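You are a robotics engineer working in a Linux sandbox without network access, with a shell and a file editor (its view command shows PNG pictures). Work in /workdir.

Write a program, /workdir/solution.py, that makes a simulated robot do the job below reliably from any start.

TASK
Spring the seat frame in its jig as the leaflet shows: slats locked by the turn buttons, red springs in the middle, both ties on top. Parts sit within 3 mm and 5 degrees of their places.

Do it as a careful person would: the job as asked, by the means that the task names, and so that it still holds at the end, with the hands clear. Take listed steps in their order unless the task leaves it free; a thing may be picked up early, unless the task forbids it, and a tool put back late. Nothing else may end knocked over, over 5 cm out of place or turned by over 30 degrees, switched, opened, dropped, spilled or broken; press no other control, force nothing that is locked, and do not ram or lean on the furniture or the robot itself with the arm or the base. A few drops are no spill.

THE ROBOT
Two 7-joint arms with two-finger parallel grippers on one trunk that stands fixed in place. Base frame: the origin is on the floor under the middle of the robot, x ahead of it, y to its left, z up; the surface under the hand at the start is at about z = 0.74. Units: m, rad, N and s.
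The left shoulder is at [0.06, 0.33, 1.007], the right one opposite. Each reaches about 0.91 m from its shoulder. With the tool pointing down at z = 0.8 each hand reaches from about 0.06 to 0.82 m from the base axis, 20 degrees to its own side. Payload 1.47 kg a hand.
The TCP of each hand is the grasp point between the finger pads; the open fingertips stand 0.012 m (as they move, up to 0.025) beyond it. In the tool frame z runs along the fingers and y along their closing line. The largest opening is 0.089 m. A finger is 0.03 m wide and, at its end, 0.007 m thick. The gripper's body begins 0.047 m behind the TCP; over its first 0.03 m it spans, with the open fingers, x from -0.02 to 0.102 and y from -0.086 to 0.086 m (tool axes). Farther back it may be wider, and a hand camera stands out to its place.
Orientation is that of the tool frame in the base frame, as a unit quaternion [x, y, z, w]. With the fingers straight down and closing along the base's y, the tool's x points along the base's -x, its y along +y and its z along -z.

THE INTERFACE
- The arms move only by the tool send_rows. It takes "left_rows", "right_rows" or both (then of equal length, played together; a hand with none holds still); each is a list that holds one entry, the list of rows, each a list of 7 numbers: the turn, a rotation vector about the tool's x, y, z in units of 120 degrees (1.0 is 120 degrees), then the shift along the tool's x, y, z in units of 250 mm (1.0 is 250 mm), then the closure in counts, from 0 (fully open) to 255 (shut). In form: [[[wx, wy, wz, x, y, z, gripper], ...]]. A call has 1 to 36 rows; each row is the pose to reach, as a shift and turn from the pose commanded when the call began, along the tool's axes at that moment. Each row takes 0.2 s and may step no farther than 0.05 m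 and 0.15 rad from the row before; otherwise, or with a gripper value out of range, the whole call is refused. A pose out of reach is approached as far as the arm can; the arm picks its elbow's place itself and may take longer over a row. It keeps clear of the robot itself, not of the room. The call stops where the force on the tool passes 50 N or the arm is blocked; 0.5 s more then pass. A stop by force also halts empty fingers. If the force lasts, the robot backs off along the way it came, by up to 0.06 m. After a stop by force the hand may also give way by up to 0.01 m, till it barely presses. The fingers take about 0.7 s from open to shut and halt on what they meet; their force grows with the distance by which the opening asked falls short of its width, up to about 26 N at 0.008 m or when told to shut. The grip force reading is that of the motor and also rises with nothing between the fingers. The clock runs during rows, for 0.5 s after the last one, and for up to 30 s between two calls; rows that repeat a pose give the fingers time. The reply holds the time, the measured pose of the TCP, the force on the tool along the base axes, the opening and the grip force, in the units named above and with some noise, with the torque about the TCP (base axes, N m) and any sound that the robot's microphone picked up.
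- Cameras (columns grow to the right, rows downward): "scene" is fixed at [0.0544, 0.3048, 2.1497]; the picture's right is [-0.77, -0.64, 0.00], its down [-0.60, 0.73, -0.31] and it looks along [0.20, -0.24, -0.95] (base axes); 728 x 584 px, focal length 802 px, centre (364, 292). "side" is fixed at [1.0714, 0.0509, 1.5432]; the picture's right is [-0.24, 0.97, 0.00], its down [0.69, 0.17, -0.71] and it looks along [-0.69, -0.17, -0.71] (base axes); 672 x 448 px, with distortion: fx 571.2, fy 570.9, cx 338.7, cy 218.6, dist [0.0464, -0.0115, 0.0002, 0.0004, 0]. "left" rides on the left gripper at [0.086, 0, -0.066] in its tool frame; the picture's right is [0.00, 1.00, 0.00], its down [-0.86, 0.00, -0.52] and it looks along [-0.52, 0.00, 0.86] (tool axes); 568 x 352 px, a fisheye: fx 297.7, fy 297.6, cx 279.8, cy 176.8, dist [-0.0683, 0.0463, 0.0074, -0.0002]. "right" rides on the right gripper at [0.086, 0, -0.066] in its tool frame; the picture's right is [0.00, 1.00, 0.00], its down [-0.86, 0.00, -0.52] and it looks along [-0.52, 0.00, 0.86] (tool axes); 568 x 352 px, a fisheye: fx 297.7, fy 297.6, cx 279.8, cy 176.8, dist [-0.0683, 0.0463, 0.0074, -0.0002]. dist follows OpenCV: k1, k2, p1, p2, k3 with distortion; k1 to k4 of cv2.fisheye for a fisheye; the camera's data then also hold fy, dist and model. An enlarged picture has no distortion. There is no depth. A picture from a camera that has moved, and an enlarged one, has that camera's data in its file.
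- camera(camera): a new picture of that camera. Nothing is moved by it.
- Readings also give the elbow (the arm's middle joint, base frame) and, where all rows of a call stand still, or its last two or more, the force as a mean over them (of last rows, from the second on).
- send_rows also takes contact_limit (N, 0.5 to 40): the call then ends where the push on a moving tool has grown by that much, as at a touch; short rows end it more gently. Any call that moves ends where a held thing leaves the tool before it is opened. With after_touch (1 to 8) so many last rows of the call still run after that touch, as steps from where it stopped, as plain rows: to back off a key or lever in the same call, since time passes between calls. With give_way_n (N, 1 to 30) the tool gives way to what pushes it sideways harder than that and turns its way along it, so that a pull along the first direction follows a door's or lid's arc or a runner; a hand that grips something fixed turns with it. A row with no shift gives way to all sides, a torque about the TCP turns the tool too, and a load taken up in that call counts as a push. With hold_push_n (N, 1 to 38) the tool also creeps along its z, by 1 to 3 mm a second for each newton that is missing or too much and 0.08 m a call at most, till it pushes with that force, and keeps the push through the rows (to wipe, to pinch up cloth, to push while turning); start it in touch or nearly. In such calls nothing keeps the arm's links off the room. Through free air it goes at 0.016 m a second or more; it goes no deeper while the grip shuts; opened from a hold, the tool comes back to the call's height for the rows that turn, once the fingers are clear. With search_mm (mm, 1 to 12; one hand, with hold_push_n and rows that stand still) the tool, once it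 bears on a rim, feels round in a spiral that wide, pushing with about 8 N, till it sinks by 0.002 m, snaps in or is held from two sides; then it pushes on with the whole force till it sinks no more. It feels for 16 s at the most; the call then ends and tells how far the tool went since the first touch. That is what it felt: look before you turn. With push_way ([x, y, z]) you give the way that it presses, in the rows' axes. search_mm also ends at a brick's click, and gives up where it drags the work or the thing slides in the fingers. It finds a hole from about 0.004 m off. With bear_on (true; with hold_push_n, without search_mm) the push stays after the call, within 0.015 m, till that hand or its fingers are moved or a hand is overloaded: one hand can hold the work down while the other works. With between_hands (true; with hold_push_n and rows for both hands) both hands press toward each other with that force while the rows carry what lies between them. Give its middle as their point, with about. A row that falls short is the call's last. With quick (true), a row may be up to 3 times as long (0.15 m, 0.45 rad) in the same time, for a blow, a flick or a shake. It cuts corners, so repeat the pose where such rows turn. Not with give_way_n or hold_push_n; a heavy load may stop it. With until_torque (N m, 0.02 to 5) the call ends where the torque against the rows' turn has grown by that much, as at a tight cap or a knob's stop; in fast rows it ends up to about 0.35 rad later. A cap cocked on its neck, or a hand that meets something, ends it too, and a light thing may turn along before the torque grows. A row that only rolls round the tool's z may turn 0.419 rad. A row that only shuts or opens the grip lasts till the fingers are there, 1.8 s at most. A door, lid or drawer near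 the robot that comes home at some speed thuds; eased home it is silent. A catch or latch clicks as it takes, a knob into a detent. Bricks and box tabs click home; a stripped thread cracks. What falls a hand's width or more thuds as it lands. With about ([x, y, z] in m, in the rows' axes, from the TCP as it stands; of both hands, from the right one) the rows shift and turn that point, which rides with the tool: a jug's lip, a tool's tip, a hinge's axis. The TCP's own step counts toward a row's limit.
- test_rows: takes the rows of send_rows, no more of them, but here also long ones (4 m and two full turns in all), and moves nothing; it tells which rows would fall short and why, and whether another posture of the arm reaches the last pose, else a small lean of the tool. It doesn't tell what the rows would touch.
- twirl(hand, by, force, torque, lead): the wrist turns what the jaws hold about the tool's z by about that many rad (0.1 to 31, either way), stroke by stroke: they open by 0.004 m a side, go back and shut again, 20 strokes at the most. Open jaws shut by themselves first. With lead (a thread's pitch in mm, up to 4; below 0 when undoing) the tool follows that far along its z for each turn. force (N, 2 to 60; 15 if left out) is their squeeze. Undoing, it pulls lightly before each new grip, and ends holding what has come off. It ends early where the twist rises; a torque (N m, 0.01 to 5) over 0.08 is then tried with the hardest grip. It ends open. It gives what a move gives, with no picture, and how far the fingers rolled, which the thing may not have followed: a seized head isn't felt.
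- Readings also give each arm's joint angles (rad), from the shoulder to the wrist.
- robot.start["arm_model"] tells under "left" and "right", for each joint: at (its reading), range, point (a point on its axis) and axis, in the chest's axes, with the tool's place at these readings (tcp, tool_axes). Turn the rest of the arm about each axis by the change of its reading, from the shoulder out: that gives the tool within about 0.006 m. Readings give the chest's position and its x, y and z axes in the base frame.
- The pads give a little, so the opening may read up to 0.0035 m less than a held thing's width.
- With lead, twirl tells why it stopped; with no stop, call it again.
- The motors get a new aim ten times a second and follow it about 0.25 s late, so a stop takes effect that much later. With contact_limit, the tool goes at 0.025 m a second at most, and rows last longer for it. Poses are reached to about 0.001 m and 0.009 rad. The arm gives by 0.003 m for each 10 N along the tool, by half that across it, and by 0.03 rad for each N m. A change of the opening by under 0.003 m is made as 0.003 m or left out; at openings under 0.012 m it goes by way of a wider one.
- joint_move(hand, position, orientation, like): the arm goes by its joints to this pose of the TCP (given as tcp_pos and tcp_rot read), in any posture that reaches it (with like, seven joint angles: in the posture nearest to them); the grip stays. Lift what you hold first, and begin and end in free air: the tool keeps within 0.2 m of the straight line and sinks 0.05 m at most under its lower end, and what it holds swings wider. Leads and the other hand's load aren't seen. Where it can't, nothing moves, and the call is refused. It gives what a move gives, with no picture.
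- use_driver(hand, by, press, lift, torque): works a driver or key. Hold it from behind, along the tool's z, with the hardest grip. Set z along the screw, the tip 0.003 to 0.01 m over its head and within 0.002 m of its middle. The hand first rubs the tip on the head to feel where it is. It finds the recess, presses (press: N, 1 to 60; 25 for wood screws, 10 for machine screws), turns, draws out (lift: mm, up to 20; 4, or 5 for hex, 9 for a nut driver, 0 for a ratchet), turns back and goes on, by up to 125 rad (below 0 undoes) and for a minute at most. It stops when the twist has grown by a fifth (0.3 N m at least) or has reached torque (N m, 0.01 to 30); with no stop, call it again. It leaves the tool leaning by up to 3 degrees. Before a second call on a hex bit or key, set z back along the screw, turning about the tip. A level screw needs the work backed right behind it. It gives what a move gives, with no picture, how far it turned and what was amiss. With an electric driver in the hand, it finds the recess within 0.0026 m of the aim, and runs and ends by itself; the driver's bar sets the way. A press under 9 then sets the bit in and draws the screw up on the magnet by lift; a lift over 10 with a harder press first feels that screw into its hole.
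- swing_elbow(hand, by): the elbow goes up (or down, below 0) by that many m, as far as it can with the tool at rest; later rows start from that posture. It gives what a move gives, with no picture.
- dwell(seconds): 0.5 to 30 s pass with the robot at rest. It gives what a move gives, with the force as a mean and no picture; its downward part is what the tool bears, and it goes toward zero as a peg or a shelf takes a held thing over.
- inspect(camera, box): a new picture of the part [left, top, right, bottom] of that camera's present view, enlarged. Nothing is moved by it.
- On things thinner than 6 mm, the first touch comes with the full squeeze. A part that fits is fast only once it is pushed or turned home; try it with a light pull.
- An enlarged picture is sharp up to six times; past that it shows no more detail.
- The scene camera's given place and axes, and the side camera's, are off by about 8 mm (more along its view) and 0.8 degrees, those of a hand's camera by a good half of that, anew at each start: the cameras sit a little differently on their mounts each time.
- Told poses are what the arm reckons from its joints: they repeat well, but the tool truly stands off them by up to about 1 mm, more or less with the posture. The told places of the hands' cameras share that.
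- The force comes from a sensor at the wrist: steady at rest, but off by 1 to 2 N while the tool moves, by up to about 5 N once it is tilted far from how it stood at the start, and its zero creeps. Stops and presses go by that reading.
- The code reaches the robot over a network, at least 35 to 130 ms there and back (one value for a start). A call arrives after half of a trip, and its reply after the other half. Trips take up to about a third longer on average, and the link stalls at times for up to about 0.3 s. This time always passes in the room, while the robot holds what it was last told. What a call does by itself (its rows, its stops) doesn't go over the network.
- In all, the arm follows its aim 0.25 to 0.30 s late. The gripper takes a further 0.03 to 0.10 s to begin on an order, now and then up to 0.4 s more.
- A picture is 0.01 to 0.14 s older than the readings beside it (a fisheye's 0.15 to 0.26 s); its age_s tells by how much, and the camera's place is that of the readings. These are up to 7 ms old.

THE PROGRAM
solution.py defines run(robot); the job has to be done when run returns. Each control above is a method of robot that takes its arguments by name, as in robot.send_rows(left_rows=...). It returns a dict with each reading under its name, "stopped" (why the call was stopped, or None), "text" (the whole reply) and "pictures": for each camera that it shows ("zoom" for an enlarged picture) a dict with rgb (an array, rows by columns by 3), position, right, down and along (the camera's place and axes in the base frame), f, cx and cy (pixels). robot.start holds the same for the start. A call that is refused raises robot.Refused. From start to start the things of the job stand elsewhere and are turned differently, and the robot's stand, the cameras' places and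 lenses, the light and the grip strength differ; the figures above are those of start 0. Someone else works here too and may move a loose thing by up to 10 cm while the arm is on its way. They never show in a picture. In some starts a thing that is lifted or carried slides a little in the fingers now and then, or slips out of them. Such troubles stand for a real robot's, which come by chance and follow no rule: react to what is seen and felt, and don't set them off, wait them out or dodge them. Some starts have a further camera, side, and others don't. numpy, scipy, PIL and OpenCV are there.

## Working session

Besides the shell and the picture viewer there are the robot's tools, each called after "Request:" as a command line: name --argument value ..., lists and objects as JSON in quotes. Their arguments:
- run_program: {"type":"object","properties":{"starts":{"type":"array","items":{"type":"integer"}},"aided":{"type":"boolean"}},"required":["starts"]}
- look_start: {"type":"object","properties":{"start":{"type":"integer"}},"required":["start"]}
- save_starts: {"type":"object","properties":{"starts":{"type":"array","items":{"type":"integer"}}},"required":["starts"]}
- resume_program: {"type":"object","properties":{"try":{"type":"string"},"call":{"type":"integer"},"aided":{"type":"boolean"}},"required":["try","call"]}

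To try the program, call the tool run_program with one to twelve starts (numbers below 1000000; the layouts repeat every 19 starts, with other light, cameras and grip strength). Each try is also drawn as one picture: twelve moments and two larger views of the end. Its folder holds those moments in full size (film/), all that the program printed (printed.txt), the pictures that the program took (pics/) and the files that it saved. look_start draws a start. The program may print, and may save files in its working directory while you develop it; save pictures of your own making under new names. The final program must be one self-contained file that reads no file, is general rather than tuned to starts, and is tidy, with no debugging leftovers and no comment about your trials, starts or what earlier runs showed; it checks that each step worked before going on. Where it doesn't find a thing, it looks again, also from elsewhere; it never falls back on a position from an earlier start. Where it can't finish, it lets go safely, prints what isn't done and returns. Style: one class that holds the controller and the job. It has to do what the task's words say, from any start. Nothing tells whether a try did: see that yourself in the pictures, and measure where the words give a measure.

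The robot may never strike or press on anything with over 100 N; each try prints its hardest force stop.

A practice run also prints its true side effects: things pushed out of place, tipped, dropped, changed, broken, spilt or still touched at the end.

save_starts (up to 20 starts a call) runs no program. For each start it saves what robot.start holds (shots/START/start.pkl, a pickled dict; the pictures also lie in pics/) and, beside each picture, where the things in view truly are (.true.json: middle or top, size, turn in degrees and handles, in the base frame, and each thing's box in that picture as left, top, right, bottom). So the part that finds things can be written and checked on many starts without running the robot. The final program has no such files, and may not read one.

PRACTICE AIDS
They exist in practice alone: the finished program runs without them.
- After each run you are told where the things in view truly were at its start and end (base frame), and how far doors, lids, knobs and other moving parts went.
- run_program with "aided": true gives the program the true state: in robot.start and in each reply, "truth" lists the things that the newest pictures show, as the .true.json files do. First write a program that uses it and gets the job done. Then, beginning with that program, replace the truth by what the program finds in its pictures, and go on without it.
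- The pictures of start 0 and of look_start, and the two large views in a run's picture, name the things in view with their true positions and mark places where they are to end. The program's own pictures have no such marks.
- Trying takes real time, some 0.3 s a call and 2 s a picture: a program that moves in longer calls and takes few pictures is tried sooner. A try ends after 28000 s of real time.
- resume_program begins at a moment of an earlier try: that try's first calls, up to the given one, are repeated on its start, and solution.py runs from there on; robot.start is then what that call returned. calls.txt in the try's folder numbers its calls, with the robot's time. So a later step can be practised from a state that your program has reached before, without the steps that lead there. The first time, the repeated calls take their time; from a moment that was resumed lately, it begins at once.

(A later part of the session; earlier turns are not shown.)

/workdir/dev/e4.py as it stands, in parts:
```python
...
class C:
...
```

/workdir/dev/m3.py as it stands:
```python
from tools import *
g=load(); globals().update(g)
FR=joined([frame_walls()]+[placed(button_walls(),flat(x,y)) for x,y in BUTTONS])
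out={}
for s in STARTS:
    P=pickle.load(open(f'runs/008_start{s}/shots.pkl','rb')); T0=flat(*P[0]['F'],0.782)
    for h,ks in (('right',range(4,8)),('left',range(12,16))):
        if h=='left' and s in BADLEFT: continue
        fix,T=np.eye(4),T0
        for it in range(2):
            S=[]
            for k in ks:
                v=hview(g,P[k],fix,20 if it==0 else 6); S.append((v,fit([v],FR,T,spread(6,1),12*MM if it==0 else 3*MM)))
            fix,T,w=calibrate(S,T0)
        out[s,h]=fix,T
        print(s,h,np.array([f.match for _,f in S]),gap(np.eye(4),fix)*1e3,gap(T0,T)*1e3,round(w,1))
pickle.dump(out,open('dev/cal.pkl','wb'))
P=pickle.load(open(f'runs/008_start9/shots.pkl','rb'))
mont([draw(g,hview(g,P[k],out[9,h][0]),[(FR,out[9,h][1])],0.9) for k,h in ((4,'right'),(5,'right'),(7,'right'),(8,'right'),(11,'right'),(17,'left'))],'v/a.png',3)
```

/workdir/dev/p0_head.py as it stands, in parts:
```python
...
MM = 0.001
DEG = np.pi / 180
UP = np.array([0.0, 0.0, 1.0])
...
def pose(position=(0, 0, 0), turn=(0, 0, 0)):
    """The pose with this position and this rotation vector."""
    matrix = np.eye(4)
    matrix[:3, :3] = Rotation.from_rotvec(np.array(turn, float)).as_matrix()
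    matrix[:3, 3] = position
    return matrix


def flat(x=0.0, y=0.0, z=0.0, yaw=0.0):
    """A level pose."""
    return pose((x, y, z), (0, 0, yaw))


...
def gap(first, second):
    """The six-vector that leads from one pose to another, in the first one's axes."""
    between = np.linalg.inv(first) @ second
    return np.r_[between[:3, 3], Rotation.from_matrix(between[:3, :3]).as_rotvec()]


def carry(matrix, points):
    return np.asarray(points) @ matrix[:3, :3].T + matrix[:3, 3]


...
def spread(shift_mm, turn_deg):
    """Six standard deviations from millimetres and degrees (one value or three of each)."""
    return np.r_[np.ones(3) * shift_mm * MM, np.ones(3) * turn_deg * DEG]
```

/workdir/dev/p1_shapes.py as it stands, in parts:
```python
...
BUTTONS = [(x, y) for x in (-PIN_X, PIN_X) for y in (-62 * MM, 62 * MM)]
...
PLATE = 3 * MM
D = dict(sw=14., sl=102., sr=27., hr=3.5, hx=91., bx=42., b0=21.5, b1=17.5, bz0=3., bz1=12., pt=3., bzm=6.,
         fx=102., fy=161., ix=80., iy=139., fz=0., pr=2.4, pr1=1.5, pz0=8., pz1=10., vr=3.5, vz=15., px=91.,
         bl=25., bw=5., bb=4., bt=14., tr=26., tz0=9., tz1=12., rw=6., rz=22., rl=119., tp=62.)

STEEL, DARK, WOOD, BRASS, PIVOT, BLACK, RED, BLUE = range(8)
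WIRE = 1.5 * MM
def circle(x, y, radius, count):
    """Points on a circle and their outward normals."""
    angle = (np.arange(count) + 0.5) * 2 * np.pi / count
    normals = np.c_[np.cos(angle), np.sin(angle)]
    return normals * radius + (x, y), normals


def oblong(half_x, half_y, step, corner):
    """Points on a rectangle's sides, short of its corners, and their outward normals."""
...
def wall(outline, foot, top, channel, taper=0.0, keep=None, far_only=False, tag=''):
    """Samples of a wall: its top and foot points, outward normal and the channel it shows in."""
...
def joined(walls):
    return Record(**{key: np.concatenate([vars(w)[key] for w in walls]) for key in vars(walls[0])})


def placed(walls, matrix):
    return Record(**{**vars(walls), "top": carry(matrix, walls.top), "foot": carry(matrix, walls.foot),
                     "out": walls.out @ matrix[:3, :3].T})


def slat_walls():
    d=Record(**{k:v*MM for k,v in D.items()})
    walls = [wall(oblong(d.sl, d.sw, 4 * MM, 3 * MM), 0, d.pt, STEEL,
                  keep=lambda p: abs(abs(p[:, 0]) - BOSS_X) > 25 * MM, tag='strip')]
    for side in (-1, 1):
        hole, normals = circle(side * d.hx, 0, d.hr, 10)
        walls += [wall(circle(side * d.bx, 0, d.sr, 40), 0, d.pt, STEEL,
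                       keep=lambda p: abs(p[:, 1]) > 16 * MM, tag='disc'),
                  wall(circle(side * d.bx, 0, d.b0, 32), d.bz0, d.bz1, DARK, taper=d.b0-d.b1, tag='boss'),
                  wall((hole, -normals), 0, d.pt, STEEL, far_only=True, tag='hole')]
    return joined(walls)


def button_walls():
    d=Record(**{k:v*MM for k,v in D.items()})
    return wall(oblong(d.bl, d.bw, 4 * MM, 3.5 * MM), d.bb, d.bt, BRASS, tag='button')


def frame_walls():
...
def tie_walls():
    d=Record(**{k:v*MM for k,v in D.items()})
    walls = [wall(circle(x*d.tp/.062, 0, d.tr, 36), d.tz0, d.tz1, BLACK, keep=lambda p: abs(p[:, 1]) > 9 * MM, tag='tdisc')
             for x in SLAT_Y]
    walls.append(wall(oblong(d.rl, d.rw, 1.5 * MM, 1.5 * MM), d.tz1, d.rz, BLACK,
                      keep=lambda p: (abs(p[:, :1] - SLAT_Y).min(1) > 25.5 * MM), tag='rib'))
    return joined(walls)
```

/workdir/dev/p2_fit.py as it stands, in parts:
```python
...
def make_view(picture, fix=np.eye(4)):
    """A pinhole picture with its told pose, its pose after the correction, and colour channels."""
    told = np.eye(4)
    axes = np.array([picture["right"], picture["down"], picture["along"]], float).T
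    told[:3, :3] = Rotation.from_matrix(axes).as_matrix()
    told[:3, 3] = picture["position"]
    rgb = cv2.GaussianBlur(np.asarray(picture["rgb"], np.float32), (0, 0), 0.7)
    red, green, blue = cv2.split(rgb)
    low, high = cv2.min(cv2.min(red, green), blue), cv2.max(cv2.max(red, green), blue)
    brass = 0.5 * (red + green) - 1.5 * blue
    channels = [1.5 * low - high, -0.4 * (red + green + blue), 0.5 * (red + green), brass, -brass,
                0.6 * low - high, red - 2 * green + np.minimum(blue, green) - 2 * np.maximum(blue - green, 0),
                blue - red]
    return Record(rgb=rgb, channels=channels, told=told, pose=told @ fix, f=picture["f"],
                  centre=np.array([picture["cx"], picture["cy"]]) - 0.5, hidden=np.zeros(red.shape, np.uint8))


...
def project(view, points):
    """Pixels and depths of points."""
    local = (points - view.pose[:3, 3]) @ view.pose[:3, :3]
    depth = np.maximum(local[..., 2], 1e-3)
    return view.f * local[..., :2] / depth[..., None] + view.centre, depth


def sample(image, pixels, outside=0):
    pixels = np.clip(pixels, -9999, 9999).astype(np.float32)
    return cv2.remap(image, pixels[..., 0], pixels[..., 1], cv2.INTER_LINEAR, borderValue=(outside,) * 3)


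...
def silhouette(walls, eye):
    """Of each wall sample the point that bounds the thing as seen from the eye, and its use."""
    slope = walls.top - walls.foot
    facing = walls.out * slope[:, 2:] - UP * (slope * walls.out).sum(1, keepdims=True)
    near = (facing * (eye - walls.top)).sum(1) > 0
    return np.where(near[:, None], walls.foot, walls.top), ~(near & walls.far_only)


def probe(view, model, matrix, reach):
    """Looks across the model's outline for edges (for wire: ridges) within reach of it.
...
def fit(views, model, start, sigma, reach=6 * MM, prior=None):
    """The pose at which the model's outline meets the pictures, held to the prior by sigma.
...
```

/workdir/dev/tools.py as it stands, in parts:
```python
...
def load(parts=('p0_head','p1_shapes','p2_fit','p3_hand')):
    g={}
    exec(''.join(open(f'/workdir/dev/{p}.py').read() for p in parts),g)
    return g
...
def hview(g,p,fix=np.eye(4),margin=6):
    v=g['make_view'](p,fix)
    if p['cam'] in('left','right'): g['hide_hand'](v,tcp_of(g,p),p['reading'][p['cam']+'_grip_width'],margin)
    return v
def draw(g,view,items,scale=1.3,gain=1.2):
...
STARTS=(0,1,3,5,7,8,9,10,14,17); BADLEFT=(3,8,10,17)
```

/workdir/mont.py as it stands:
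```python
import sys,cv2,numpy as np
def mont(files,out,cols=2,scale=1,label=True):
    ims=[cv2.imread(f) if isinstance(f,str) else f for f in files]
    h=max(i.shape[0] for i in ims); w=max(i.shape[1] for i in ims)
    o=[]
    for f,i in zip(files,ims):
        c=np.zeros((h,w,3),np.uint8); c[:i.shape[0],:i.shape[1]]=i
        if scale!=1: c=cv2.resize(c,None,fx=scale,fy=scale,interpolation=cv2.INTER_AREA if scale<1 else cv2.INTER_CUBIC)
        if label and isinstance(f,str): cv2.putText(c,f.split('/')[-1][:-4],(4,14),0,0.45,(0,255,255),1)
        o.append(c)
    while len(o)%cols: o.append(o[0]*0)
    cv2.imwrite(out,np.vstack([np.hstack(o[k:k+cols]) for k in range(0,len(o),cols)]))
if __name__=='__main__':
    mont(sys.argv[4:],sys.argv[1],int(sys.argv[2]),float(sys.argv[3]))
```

View /workdir/v/a.png

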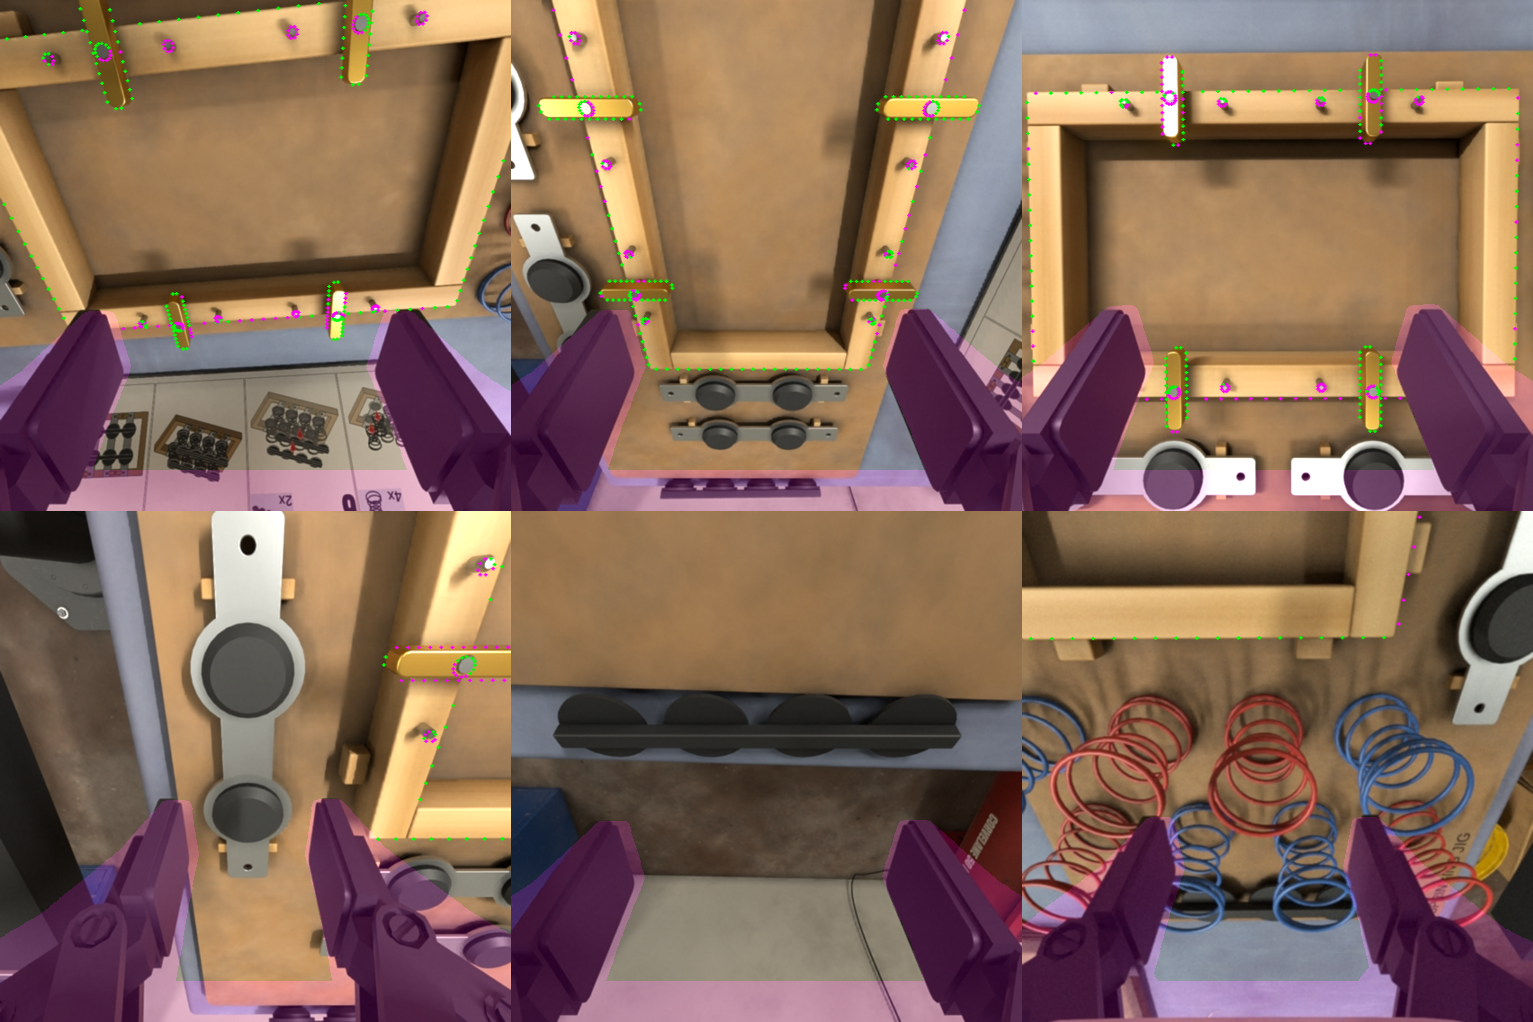

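```bash
cd /workdir; cat > dev/m4.py <<'E'
from tools import *
g=load(); globals().update(g)
cal=pickle.load(open('dev/cal.pkl','rb'))
def FRm(): return joined([frame_walls()]+[placed(button_walls(),flat(x,y)) for x,y in BUTTONS])
def tune(build,items,free,rounds=4):
    for rd in range(rounds):
        M=build(); A=np.eye(len(free))*1/0.003**2; b=np.zeros(len(free)); ms=[]; tags={}
        Ms=[]
        for k in free:
            D[k]+=0.001; Ms.append(build()); D[k]-=0.001
        for it in items:
            v,T0,T=it
            r=fit([v],M,T,spread((4,4,1.5),(.4,.4,1)),3*MM,prior=T0); it[2]=T=r.pose; ms.append(r.match)
            p=probe(v,M,T,0.002 if rd<2 else 0.0013)
            eye=carry(np.linalg.inv(T),v.pose[:3,3]); p0=silhouette(M,eye)[0][p.usable]
            J=np.array([(((silhouette(m,eye)[0][p.usable]-p0)/1e-6*p.slope[:,:3]).sum(1) if len(m.top)==len(M.top) else 0*p.miss) for m in Ms]).T
            J[abs(J)>5]=0
            n=np.maximum(0.0004,0.7*p.pixel); w=np.clip((p.strength-3)/12,0,1)/(1+(p.miss/(2*n))**2)**2/n**2
            S=np.diag(1/spread((4,4,1.5),(.4,.4,1))**2)
            H=p.slope.T@(p.slope*w[:,None])+S; C=J.T@(p.slope*w[:,None])
            A+=J.T@(J*w[:,None])-C@np.linalg.solve(H,C.T); b+=J.T@(w*p.miss)-C@np.linalg.solve(H,p.slope.T@(w*p.miss)-S@gap(T0,T))
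            for t,m,s,px in zip(M.tag[p.usable],p.miss,p.strength,p.pixel): tags.setdefault(t,[]).append((abs(m)<max(.0006,px) and s>7))
        d=np.linalg.solve(A,b)*1e3
        for k,x in zip(free,d): D[k]+=x
        print(np.round(np.mean(ms),2),{k:round(float(D[k]),2) for k in free},{t:round(float(np.mean(x)),2) for t,x in tags.items()})
fr=[];sl=[];ti=[]
for s in STARTS:
    P=pickle.load(open(f'runs/008_start{s}/shots.pkl','rb')); F=P[0]['F']
    for h,ks in (('right',(4,5,6,7,8)),('left',range(12,16))):
        if (s,h) not in cal: continue
        fix,T=cal[s,h]
        for k in ks: fr.append([hview(g,P[k],fix),T,T])
    fix,T=cal[s,'right']
    for k,d in ((8,flat(-.17,-.115,-.022,np.pi/2)),(9,flat(-.005,-.305,-.022)),(9,flat(-.005,-.225,-.022))): sl.append([hview(g,P[k],fix),T@d,T@d])
    if (s,'left') in cal:
        fix,T=cal[s,'left']; d=T@flat(-.015,.396,-.03); ti.append([hview(g,P[19],fix),d,d])
P=pickle.load(open('runs/009_start0/shots.pkl','rb'))
for k,h,d in ((53,'right',flat(.407,-.512,.752,161*DEG)),(56,'left',flat(.45,.316,.752)),(55,'right',flat(.507,-.08,.851,np.pi/2)),(58,'left',flat(.423,-.08,.851,np.pi/2))):
    ti.append([hview(g,P[k],cal[0,h][0]),d,d])
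fix,T=cal[0,'right']
for k,y in ((5,-.093),(11,.031)): sl.append([hview(g,P[k],fix),T@flat(0,y),T@flat(0,y)])
tune(FRm,fr,'fx fy ix iy pr pr1 pz0 pz1 vr vz bl bw bb bt'.split(),5)
tune(slat_walls,sl,'sw sl sr hr b0 b1 bz0 bz1 pt'.split(),5)
tune(tie_walls,ti,'tr tz0 tz1 rw rl'.split(),5)
mont([draw(g,v,[(M,T)],0.9) for (v,_,T),M in ((fr[4],FRm()),(fr[21],FRm()),(sl[0],slat_walls()),(sl[-1],slat_walls()),(ti[1],tie_walls()),(ti[-1],tie_walls()))],'v/a.png',3)
E
python3 dev/m4.py
```

```text
0.66 {'fx': 101.81, 'fy': 161.54, 'ix': 80.07, 'iy': 139.0, 'pr': 1.67, 'pr1': 1.09, 'pz0': 8.65, 'pz1': 10.29, 'vr': 2.93, 'vz': 16.01, 'bl': 24.8, 'bw': 4.84, 'bb': 4.74, 'bt': 14.84} {'outer': 0.89, 'inner': 1.0, 'pin': 0.29, 'pivot': 0.41, 'button': 0.76}
0.9 {'fx': 101.81, 'fy': 161.77, 'ix': 80.08, 'iy': 139.0, 'pr': 1.44, 'pr1': 0.95, 'pz0': 9.08, 'pz1': 10.45, 'vr': 2.83, 'vz': 16.36, 'bl': 24.67, 'bw': 4.74, 'bb': 4.91, 'bt': 15.4} {'outer': 0.97, 'inner': 1.0, 'pin': 0.89, 'pivot': 0.85, 'button': 0.83}
0.93 {'fx': 101.82, 'fy': 161.81, 'ix': 80.09, 'iy': 139.0, 'pr': 1.41, 'pr1': 0.95, 'pz0': 9.24, 'pz1': 10.42, 'vr': 2.82, 'vz': 16.42, 'bl': 24.63, 'bw': 4.7, 'bb': 4.9, 'bt': 15.63} {'outer': 0.97, 'inner': 1.0, 'pin': 0.96, 'pivot': 0.96, 'button': 0.84}
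0.93 {'fx': 101.83, 'fy': 161.83, 'ix': 80.09, 'iy': 139.0, 'pr': 1.4, 'pr1': 0.95, 'pz0': 9.29, 'pz1': 10.42, 'vr': 2.83, 'vz': 16.43, 'bl': 24.6, 'bw': 4.69, 'bb': 4.89, 'bt': 15.71} {'outer': 0.97, 'inner': 1.0, 'pin': 0.95, 'pivot': 0.97, 'button': 0.84}
0.93 {'fx': 101.83, 'fy': 161.83, 'ix': 80.09, 'iy': 139.0, 'pr': 1.4, 'pr1': 0.98, 'pz0': 9.3, 'pz1': 10.38, 'vr': 2.83, 'vz': 16.43, 'bl': 24.6, 'bw': 4.68, 'bb': 4.88, 'bt': 15.75} {'outer': 0.97, 'inner': 1.0, 'pin': 0.95, 'pivot': 0.97, 'button': 0.84}
0.81 {'sw': 13.93, 'sl': 102.16, 'sr': 27.11, 'hr': 3.08, 'b0': 21.71, 'b1': 19.34, 'bz0': 1.36, 'bz1': 7.29, 'pt': 0.6} {'strip': 0.91, 'disc': 0.82, 'boss': 0.74, 'hole': 0.84}
0.95 {'sw': 13.95, 'sl': 102.29, 'sr': 27.16, 'hr': 2.89, 'b0': 21.81, 'b1': 20.33, 'bz0': 0.99, 'bz1': 5.59, 'pt': -0.06} {'strip': 1.0, 'disc': 1.0, 'boss': 0.86, 'hole': 0.97}
0.98 {'sw': 13.94, 'sl': 102.18, 'sr': 27.13, 'hr': 2.98, 'b0': 21.76, 'b1': 20.8, 'bz0': 0.95, 'bz1': 5.06, 'pt': 0.06} {'strip': 1.0, 'disc': 1.0, 'boss': 0.98, 'hole': 0.82}
0.99 {'sw': 13.93, 'sl': 102.11, 'sr': 27.12, 'hr': 2.97, 'b0': 21.68, 'b1': 21.06, 'bz0': 0.7, 'bz1': 4.62, 'pt': -0.04} {'strip': 1.0, 'disc': 1.0, 'boss': 0.99, 'hole': 0.97}
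0.99 {'sw': 13.91, 'sl': 101.99, 'sr': 27.08, 'hr': 3.03, 'b0': 21.54, 'b1': 21.18, 'bz0': 0.4, 'bz1': 4.45, 'pt': -0.03} {'strip': 1.0, 'disc': 1.0, 'boss': 0.98, 'hole': 0.9}
0.65 {'tr': 26.02, 'tz0': 9.04, 'tz1': 11.84, 'rw': 6.08, 'rl': 117.88} {'tdisc': 0.82, 'rib': 0.3}
0.64 {'tr': 26.02, 'tz0': 9.04, 'tz1': 11.81, 'rw': 6.09, 'rl': 117.88} {'tdisc': 0.82, 'rib': 0.23}
0.64 {'tr': 26.02, 'tz0': 9.05, 'tz1': 11.8, 'rw': 6.08, 'rl': 117.88} {'tdisc': 0.82, 'rib': 0.23}
0.64 {'tr': 26.02, 'tz0': 9.05, 'tz1': 11.79, 'rw': 6.08, 'rl': 117.88} {'tdisc': 0.82, 'rib': 0.23}
0.64 {'tr': 26.02, 'tz0': 9.05, 'tz1': 11.79, 'rw': 6.08, 'rl': 117.88} {'tdisc': 0.83, 'rib': 0.23}
```

View /workdir/v/a.png

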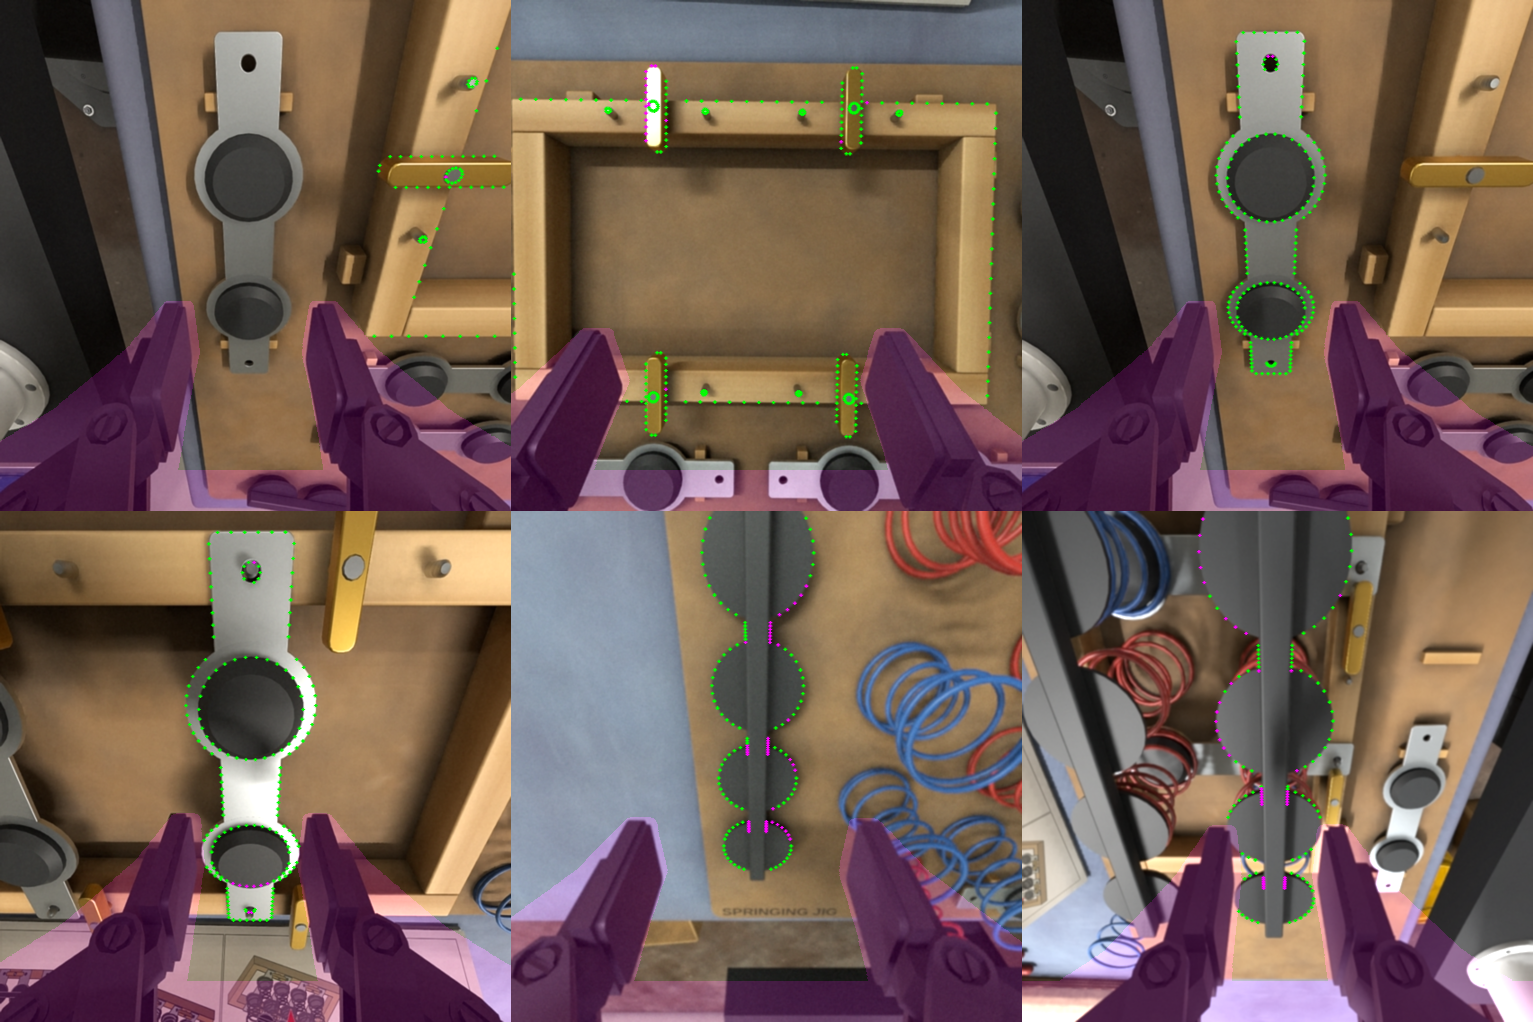

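```bash
cd /workdir; python3 - <<'E'
s=open('dev/p1_shapes.py').read()
a=s.index('D = dict'); b=s.index('STEEL, DARK')
s=s[:a]+'''D = dict(sw=14., sl=102., sr=27., hr=3., hx=91., bx=42., b0=21.5, b1=21.2, bz0=3.4, bz1=7.5, pt=3.,
         fx=101.8, fy=161.8, ix=80., iy=139., fz=-1., pr=1.4, pr1=1., pz0=8.3, pz1=9.4, vr=2.8, vz=15., px=91.,
         bl=24.6, bw=4.7, bb=4., bt=14.3, tr=26., tz0=9., tz1=12., rw=6., rz=22., rl=119., tp=62.)

'''+s[b:]
s=s.replace("3 * MM), 0, d.pt","3 * MM), d.pt-.0001, d.pt").replace("40), 0, d.pt","40), d.pt-.0001, d.pt").replace("wall((hole, -normals), 0, d.pt, STEEL, far_only=True,","wall((hole, -normals), d.pt-.0001, d.pt, STEEL,")
a=s.index("    walls.append(wall(oblong(d.rl"); b=s.index("    return joined(walls)",a)
s=s[:a]+s[b:]
open('dev/p1_shapes.py','w').write(s)
s=open('dev/p2_fit.py').read().replace('0.6 * low - high','0.8 * low - high'); open('dev/p2_fit.py','w').write(s)
s=open('dev/m4.py').read()
s=s.replace("'fx fy ix iy pr pr1 pz0 pz1 vr vz bl bw bb bt'","'fx fy fz ix pr pr1 pz0 pz1 vr bl bw bb bt'").replace("'sw sl sr hr b0 b1 bz0 bz1 pt'","'sw sl sr hr b0 b1 bz0 bz1'").replace("'tr tz0 tz1 rw rl'","'tr tz0'")
s=s.replace("        print(np.round(np.mean(ms),2)","        if rd==rounds-1: print('z',np.array([gap(i[1],i[2])[2]*1e3 for i in items]).round(1),'\\n',np.round(np.mean(ms),2)")
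open('dev/m4.py','w').write(s)
E
python3 dev/m3.py | cut -c1-130; python3 dev/m4.py
cat > dev/m5.py <<'E'
from tools import *
from scipy.optimize import differential_evolution
g=load(); globals().update(g)
FR=joined([frame_walls()]+[placed(button_walls(),flat(x,y)) for x,y in BUTTONS])
items=[]
for s in (0,5,7,9,14):
    P=pickle.load(open(f'runs/008_start{s}/shots.pkl','rb')); T0=flat(*P[0]['F'],0.782)
    v=make_view(P[2]); r=fit([v],FR,T0,spread(20,1),25*MM); 
    fix=np.linalg.inv(v.told)@T0@np.linalg.inv(r.pose)@v.told; print(s,r.match,gap(np.eye(4),fix)*1e3)
    v=make_view(P[3],fix)
    maps={c:cv2.GaussianBlur(np.clip(cv2.morphologyEx(v.channels[c],cv2.MORPH_TOPHAT,np.ones((11,11))),0,50),(0,0),1.5) for c in (RED,BLUE)}
    for t in P[0]['truth']:
        if 'coil' in t['name']: items.append((v,maps[RED if 'red' in t['name'] else BLUE],flat(*t['centre'][:2],0.7895,t['yaw']*DEG)))
u=np.linspace(-1,1,200)
def helix(x,hand):
    N,ph,rm,e,fl=x; a=hand*u*N*np.pi+ph
    r=rm+(24.8-rm)*np.minimum(abs(u)/(1-fl*0.5),1)**e
    z=np.interp(u,[-1,-1+fl,1-fl,1],[-36,-33.5,33.5,36])
    return np.c_[r*np.cos(a),r*np.sin(a),z]*MM
def cost(x,hand): 
    H=helix(x,hand); return -np.mean([sample(m,project(v,carry(T,H))[0][None]).mean() for v,m,T in items[::2]])
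for hand in (1,-1):
    r=differential_evolution(cost,[(3.5,7.5),(0,2*np.pi),(12,22),(.7,3),(0,.4)],args=(hand,),maxiter=60,popsize=14,seed=1,tol=1e-3); print(hand,r.x,r.fun)
E
python3 dev/m5.py
```

```text
0 right [0.9  0.93 0.95 0.88] [-0.12 -0.23 -0.49  9.2  -6.62 -0.86] [-1.55 -0.74 -0.23  0.08  0.33  0.59] 0.7
0 left [0.92 0.84 0.96 0.89] [-2.51 -5.75  6.42 -4.46 -0.08  4.14] [ 0.51 -0.07  0.13  0.08  0.01 -0.03] 1.0
1 right [0.92 0.94 0.94 0.88] [ 0.52  0.58 -9.43 -6.6   2.44  2.83] [-1.41  1.4  -0.52 -0.19  0.42 -1.2 ] 2.8
1 left [0.92 0.85 0.95 0.86] [ 1.15  1.21  3.73  4.74  0.89 -4.39] [-1.64 -1.47 -0.11  0.11  0.39  0.93] 0.9
3 right [0.92 0.94 0.97 0.91] [ 4.71 -3.06  3.62 -8.63  2.89 -3.06] [-0.32 -0.2   0.04  0.19 -0.17 -1.3 ] 0.6
5 right [0.91 0.92 0.93 0.89] [-2.17  0.7   3.95  5.96 -3.85 -0.76] [-1.03  0.57  0.06 -0.03 -0.13 -1.79] 0.6
5 left [0.9  0.86 0.94 0.9 ] [-5.04 -0.12  1.02  0.6  -4.25  4.9 ] [ 0.17 -2.08  0.15 -0.29 -0.34  3.14] 1.0
7 right [0.94 0.92 0.94 0.94] [ 1.8  -4.53  0.65  4.09  3.61  0.31] [ 0.31 -1.65  0.09 -0.05 -0.07 -2.39] 0.4
7 left [0.93 0.92 0.91 0.9 ] [ 3.67 -0.49 11.2   2.11  4.25 -0.07] [ 0.65  0.28 -0.16 -0.04 -0.05 -0.54] 0.9
8 right [0.91 0.87 0.93 0.87] [ 0.54  3.35 -3.07 -2.97 -2.64 -4.95] [-0.43 -0.72 -0.13  0.33 -0.07  4.01] 1.2
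9 right [0.88 0.94 0.95 0.89] [-0.32  5.39  6.7  -1.09 -2.33  1.55] [-1.85  0.02  0.23  0.14  0.02  0.32] 0.5
9 left [0.9  0.84 0.95 0.88] [ 2.75  0.52 -3.28  0.91  1.72  1.98] [ 0.65 -0.83 -0.25  0.16 -0.17  2.76] 0.7
10 right [0.9  0.9  0.97 0.89] [ 0.52  0.7  -2.49  1.41  0.8   1.48] [-0.82  0.46  0.06  0.24 -0.    3.45] 0.5
14 right [0.92 0.94 0.95 0.92] [-0.72  1.33  2.88 -5.2   1.75  1.73] [ 0.86 -1.28 -0.11 -0.08  0.05 -2.55] 0.5
14 left [0.92 0.86 0.96 0.9 ] [ 2.94  0.43 -5.33 -4.34  6.47 -3.14] [-0.58  0.8  -0.03 -0.12  0.33  0.97] 0.8
17 right [0.92 0.92 0.95 0.9 ] [-1.11 -0.58 -8.47 -0.29 -4.58 -6.23] [-1.15  0.57 -0.24  0.3  -0.09  4.79] 0.7
z [ 0.3  0.4  0.4 -0.1  0.2  0.1  0.4  0.6  0.3 -1.4  0.6  1.  -0.   0.5 -0.1  0.5  0.9 -0.1  0.4  0.3  0.5  0.1  0.4  0.7  0.4  0.1  0.1  0.7  0.3  0.5  0.1  0.4  0.3  0.5  0.1  0.3  0.2  0.8 -0.1
  0.4 -0.  -0.4  0.6  0.5  0.4  0.3  0.3  0.3  0.4  0.3  0.4  0.4  0.3  0.2  0.2  0.3  0.2  0.4  0.4  0.3  0.3  0.5  0.2  0.1  0.6  0.3  0.4  0.5 -0.1  0.3  0.2  0.2  0.3  0. ] 
 0.93 {'fx': 101.85, 'fy': 161.86, 'fz': -1.45, 'ix': 80.09, 'pr': 1.4, 'pr1': 0.98, 'pz0': 7.9, 'pz1': 8.95, 'vr': 2.84, 'bl': 24.59, 'bw': 4.68, 'bb': 3.45, 'bt': 14.35} {'outer': 0.97, 'inner': 1.0, 'pin': 0.95, 'pivot': 0.97, 'button': 0.84}
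z [-0.  -0.2 -0.2  0.9  0.6  0.3  0.1 -1.  -0.9  0.4 -0.  -0.  -0.1 -0.2 -0.2  0.  -0.1  0.   0.3 -0.   0.   0.1 -0.   0.1  0.3 -0.3 -0.5 -0.1 -0.3 -0.1  0.1  0.6] 
 0.99 {'sw': 13.88, 'sl': 101.83, 'sr': 27.03, 'hr': 3.07, 'b0': 21.38, 'b1': 21.26, 'bz0': 2.99, 'bz1': 7.22} {'strip': 1.0, 'disc': 1.0, 'boss': 0.98, 'hole': 0.97}
z [-0.4 -0.5 -0.3 -0.4 -0.9 -0.2 -0.3 -0.6 -0.4  0. ] 
 0.85 {'tr': 25.98, 'tz0': 9.21} {'tdisc': 0.86}
0 0.9318181818181818 [-3.87 -2.64  1.18 -6.95  6.39 -2.14]
5 0.9265175718849841 [  9.82  -3.54 -11.46  -7.55  -3.63  -9.52]
7 0.9488817891373802 [-6.31 -0.08 -3.3   4.69  4.77  0.5 ]
9 0.31309904153354634 [-12.75   8.83   5.12  -3.03  -5.41 -17.4 ]
14 0.9253246753246753 [ -7.55  -1.94 -10.14   3.9    6.88  -4.16]
1 [ 3.69  1.79 16.68  1.12  0.  ] -38.15119171142578
-1 [ 5.24  2.03 16.48  0.7   0.39] -35.6130256652832
```

```bash
cd /workdir; python3 - <<'E'
import pickle,cv2,numpy as np
from mont import mont
P=pickle.load(open('runs/009_start0/shots.pkl','rb'))
Q=pickle.load(open('runs/007_start1/shots.pkl','rb'))
def crop(p,x0,y0,w): return cv2.resize(p['rgb'][y0:y0+w,x0:x0+w,::-1],(500,500),interpolation=cv2.INTER_CUBIC)
mont([crop(P[37],190,430,138),crop(P[26],170,10,220),crop(Q[16],150,210,250),crop(Q[19],330,20,250),crop(P[50+1],210,310,140),crop(P[47],160,150,260)],'v/a.png',3)
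E
```

```text
(no output)
```

View /workdir/v/a.png

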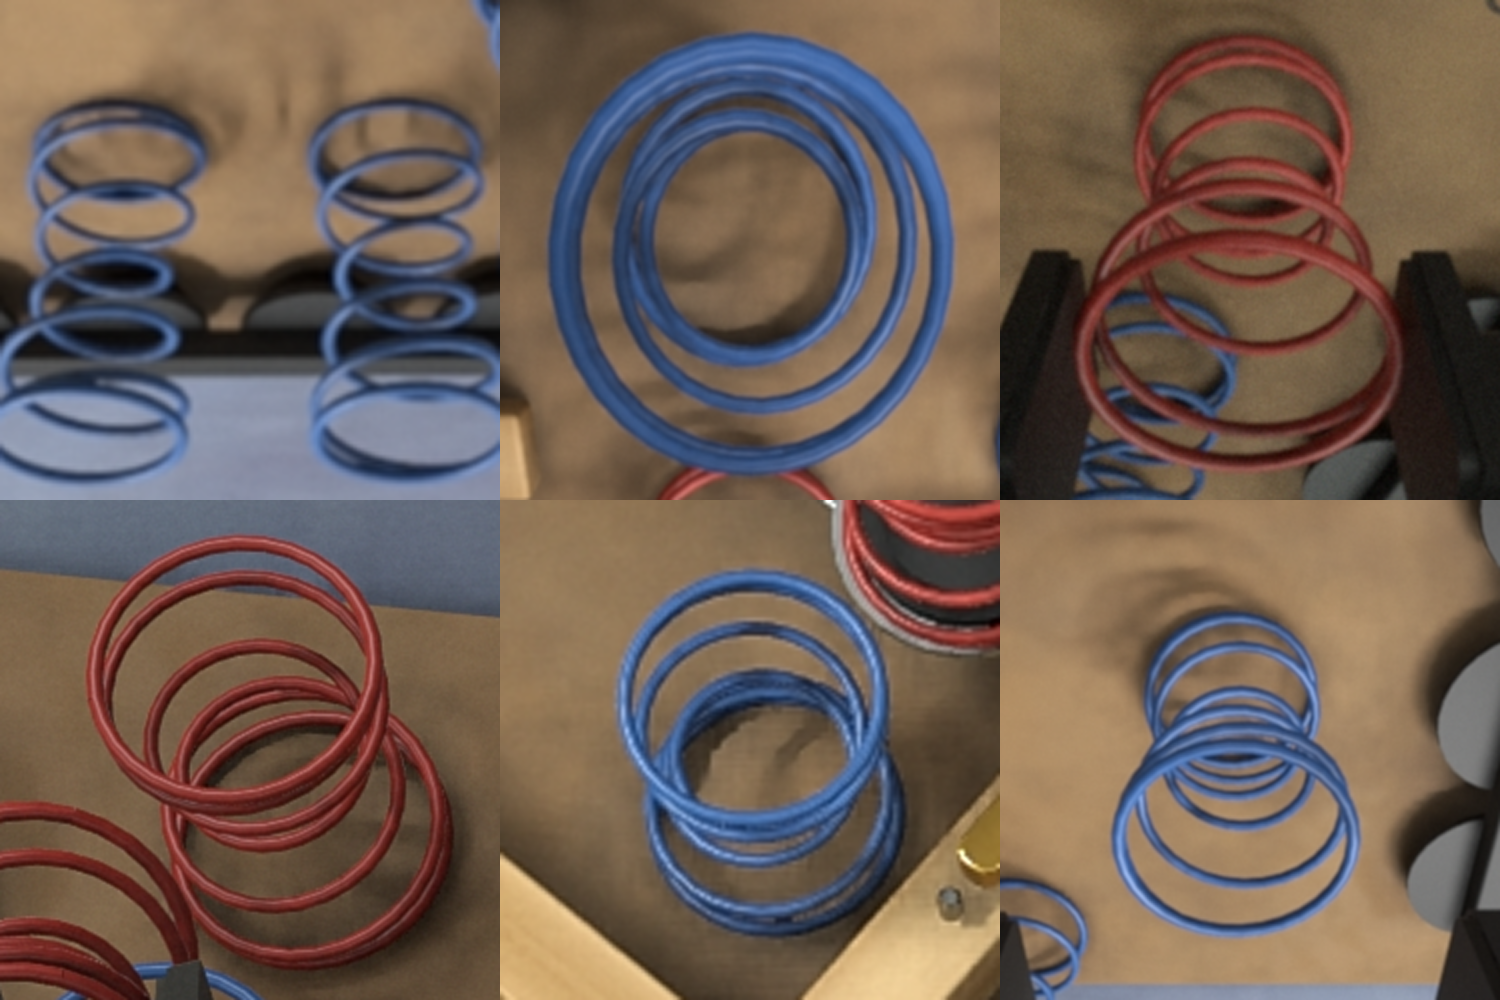

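```bash
cd /workdir; python3 - <<'E'
s=open('dev/m5.py').read()
a=s.index('u=np.linspace')
s=s[:a].replace('(0,5,7,9,14)','(0,5,7,14)')+'''
u=np.linspace(-1,1,200)
def helix(x,hand):
    N,ph,rm,e,ze=x; a=hand*u*N*np.pi+ph
    r=rm+(24.8-rm)*abs(u)**e
    return np.c_[r*np.cos(a),r*np.sin(a),u*ze]*MM
def cost(x,hand): 
    H=helix(x,hand); return -np.mean([sample(m,project(v,carry(T,H))[0][None]).mean() for v,m,T in items])
for hand in (1,-1):
    r=differential_evolution(cost,[(3.8,6),(0,2*np.pi),(14,22),(1,3),(32,37)],args=(hand,),maxiter=60,popsize=14,seed=1,tol=1e-3); print(hand,r.x,r.fun)
'''
s=s.replace(",0,50),(0,0),1.5)",",0,90),(0,0),1.2)")
open('dev/m5.py','w').write(s)
E
python3 dev/m5.py
```

```text
0 0.9318181818181818 [-3.87 -2.64  1.18 -6.95  6.39 -2.14]
5 0.9265175718849841 [  9.82  -3.54 -11.46  -7.55  -3.63  -9.52]
7 0.9488817891373802 [-6.31 -0.08 -3.3   4.69  4.77  0.5 ]
14 0.9253246753246753 [ -7.55  -1.94 -10.14   3.9    6.88  -4.16]
1 [ 3.8   1.7  16.38  1.   34.54] -58.53617858886719
-1 [ 5.22  1.77 17.06  1.   36.34] -50.65402603149414
```

```bash
cd /workdir; cat > dev/m6.py <<'E'
from tools import *
from scipy.optimize import differential_evolution
g=load(); globals().update(g)
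cal=pickle.load(open('dev/cal.pkl','rb'))
P=pickle.load(open('runs/009_start0/shots.pkl','rb'))
u=np.linspace(-1,1,300); a0=np.linspace(0,2*np.pi,60,endpoint=False)
def helix(x,hand):
    N,ph,rm,e,ze,R=x; a=hand*u*N*np.pi+ph
    r=rm+(R-rm)*abs(u)**e
    return np.r_[np.c_[r*np.cos(a),r*np.sin(a),u*ze],np.c_[R*np.cos(a0),R*np.sin(a0),0*a0+36],np.c_[R*np.cos(a0),R*np.sin(a0),0*a0-36]]*MM
ims=[]
for k,xy,yaw,c in ((47,(.479,.23),150,BLUE),(44,(.574,.145),-170,BLUE),(35,(.315,.23),-10,RED)):
    v=hview(g,P[k],cal[0,'left'][0])
    m=cv2.GaussianBlur(np.clip(cv2.morphologyEx(v.channels[c],cv2.MORPH_TOPHAT,np.ones((15,15))),0,70),(0,0),1.5)
    def pts(x,hand): return project(v,carry(flat(xy[0]+x[6]*MM,xy[1]+x[7]*MM,0.7895,yaw*DEG),helix(x[:6],hand)))[0]
    best=None
    for hand in (1,-1):
        r=differential_evolution(lambda x:-sample(m,pts(x,hand)[None]).mean(),[(3.9,5.3),(0,2*np.pi),(15,21),(1,3),(33,37),(24,26),(-2,2),(-2,2)],maxiter=150,popsize=20,seed=1,tol=1e-3); print(k,hand,r.x,r.fun)
        if best is None or r.fun<best[0]: best=r.fun,r.x,hand
    im=cv2.resize(v.rgb[150:410,160:420,::-1].astype(np.uint8),None,fx=2,fy=2)
    for q in pts(best[1],best[2]): cv2.circle(im,tuple(np.round((q-(160,150)+.5)*2-.5).astype(int)),1,(0,255,0),-1)
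    ims.append(im)
mont(ims,'v/a.png',3)
E
python3 dev/m6.py
```

```text
47 1 [ 4.02  1.51 16.8   1.   33.02 25.13  1.43 -0.48] -52.55648422241211
47 -1 [ 4.74  5.83 17.95  1.   36.98 24.71  1.33  0.61] -46.95429611206055
44 1 [ 3.91  1.93 16.43  1.   36.95 24.37  2.   -0.2 ] -47.75026321411133
44 -1 [ 4.62  4.9  18.19  1.01 36.96 24.58  1.22  0.6 ] -42.271141052246094
35 1 [ 4.03  1.62 16.69  1.   33.   24.82  1.05 -0.25] -54.53135299682617
35 -1 [ 4.13  4.52 16.7   1.   33.05 24.61  1.27  0.72] -46.49238204956055
```

View /workdir/v/a.png

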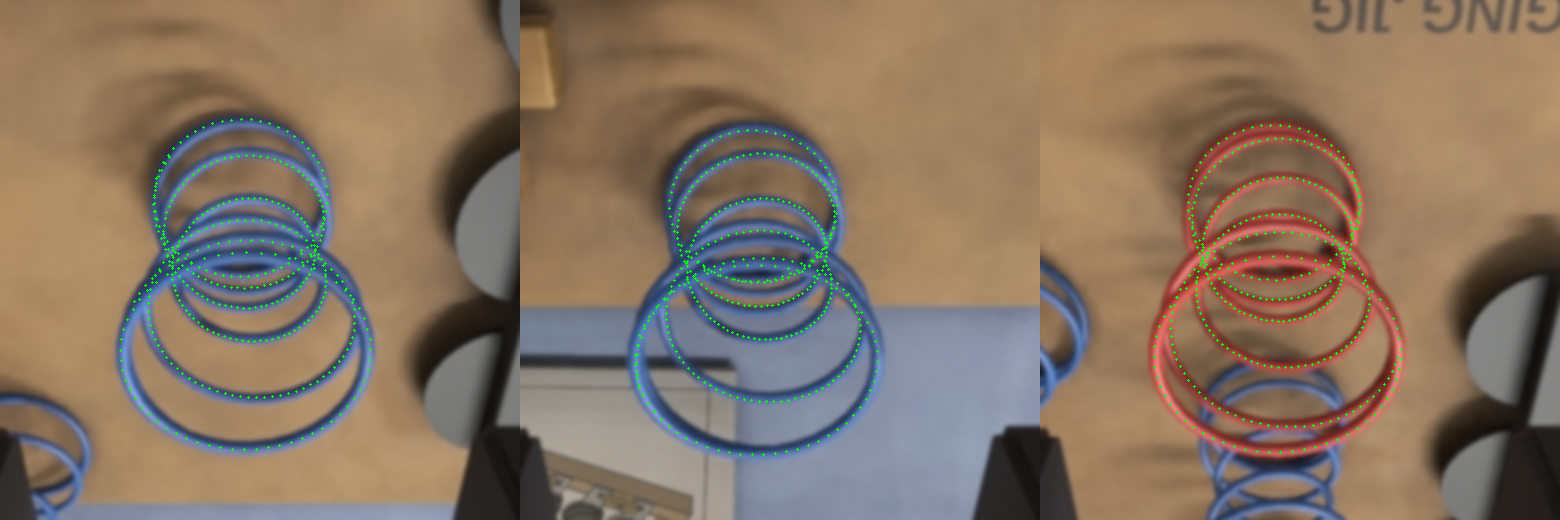

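```bash
cd /workdir; cat >> dev/p1_shapes.py <<'E'


D.update(r0=17., r1=18.5, r2=20.7, r3=22.8, r4=24.8, ze=36., R=24.8, zr=36., N=4.5)
def spring_wire(channel):
    """Points and tangents along a spring's wire: an hourglass coil between two rings."""
    d=Record(**{k:v*MM for k,v in D.items()})
    def coil(t):
        angle, radius = D['N'] * np.pi * t+np.pi/2, np.interp(abs(t),[0,.25,.5,.75,1],[d.r0,d.r1,d.r2,d.r3,d.r4])
        return np.c_[radius * np.cos(angle), radius * np.sin(angle), d.ze * t]
    t = np.linspace(-0.93, 0.93, 130)
    ring, out = circle(0, 0, d.R, 36)
    wire = np.r_[coil(t), np.c_[ring, np.full(36, d.zr)], np.c_[ring, np.full(36, -d.zr)]]
    tangent = np.r_[coil(t + 1e-4) - coil(t), np.cross(UP, np.c_[out, np.zeros(36)]).tolist() * 2]
    return Record(wire=wire, tangent=tangent / np.linalg.norm(tangent, axis=1, keepdims=True), channel=channel,top=wire,tag=np.array(['coil']*130+['top']*36+['bot']*36))
E
python3 - <<'E'
s=open('/workdir/dev/m4.py').read()
a=s.index('fr=[]')
s=s[:a].replace("silhouette(M,eye)[0]","M.wire").replace("silhouette(m,eye)[0]","m.wire").replace("(4,4,1.5),(.4,.4,1)","(3,3,.7),(.3,.3,3)").replace("J[abs(J)>5]=0","")+'''
it={RED:[],BLUE:[]}
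for s in STARTS:
    if (s,'left') not in cal or s==1: continue
    P=pickle.load(open(f'runs/008_start{s}/shots.pkl','rb')); F=P[0]['F']; fix,T=cal[s,'left']
    for k,d,y,c in ((16,(-.15,.31),-10,RED),(17,(-.037,.225),30,RED),(17,(.036,.225),70,RED),(18,(.014,.31),150,BLUE),(17,(-.11,.225),-90,BLUE)):
        X=T@flat(*d,.0075,y*DEG); it[c].append([hview(g,P[k],fix),X,X])
P=pickle.load(open('runs/009_start0/shots.pkl','rb'))
for k,xy,yaw,c in ((47,(.479,.23),150,BLUE),(44,(.574,.145),-170,BLUE),(35,(.315,.23),-10,RED)):
    X=flat(*xy,.7895,yaw*DEG); it[c].append([hview(g,P[k],cal[0,'left'][0]),X,X])
for c in it: tune(lambda:spring_wire(c),it[c],'r0 r1 r2 r3 r4 ze R zr'.split(),5)
mont([draw(g,v,[(spring_wire(c),T)],1.8)[200:800,220:820] for c in it for (v,_,T) in (it[c][1],it[c][5],it[c][-1])],'v/a.png',3,0.85)
'''
open('/workdir/dev/m7.py','w').write(s)
E
python3 dev/m7.py
```

```text
z [ 0.3  0.2  0.2  0.2  0.   0.1  0.1  0.3  0.3  0.  -0.3 -0.1 -0.  -0.2 -0.   0.1] 
 0.8 {'r0': 16.73, 'r1': 18.52, 'r2': 22.28, 'r3': 24.58, 'r4': 23.89, 'ze': 35.54, 'R': 24.56, 'zr': 36.04} {np.str_('coil'): 0.81, np.str_('top'): 0.92, np.str_('bot'): 0.61}
z [ 0.1  0.   0.  -0.3  0.4  0.2 -0.5 -0.8  0.3 -0.2  0.5  0.5] 
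 0.81 {'r0': 16.81, 'r1': 18.32, 'r2': 22.47, 'r3': 24.36, 'r4': 24.88, 'ze': 35.75, 'R': 24.35, 'zr': 36.09} {np.str_('coil'): 0.82, np.str_('top'): 0.94, np.str_('bot'): 0.63}
```

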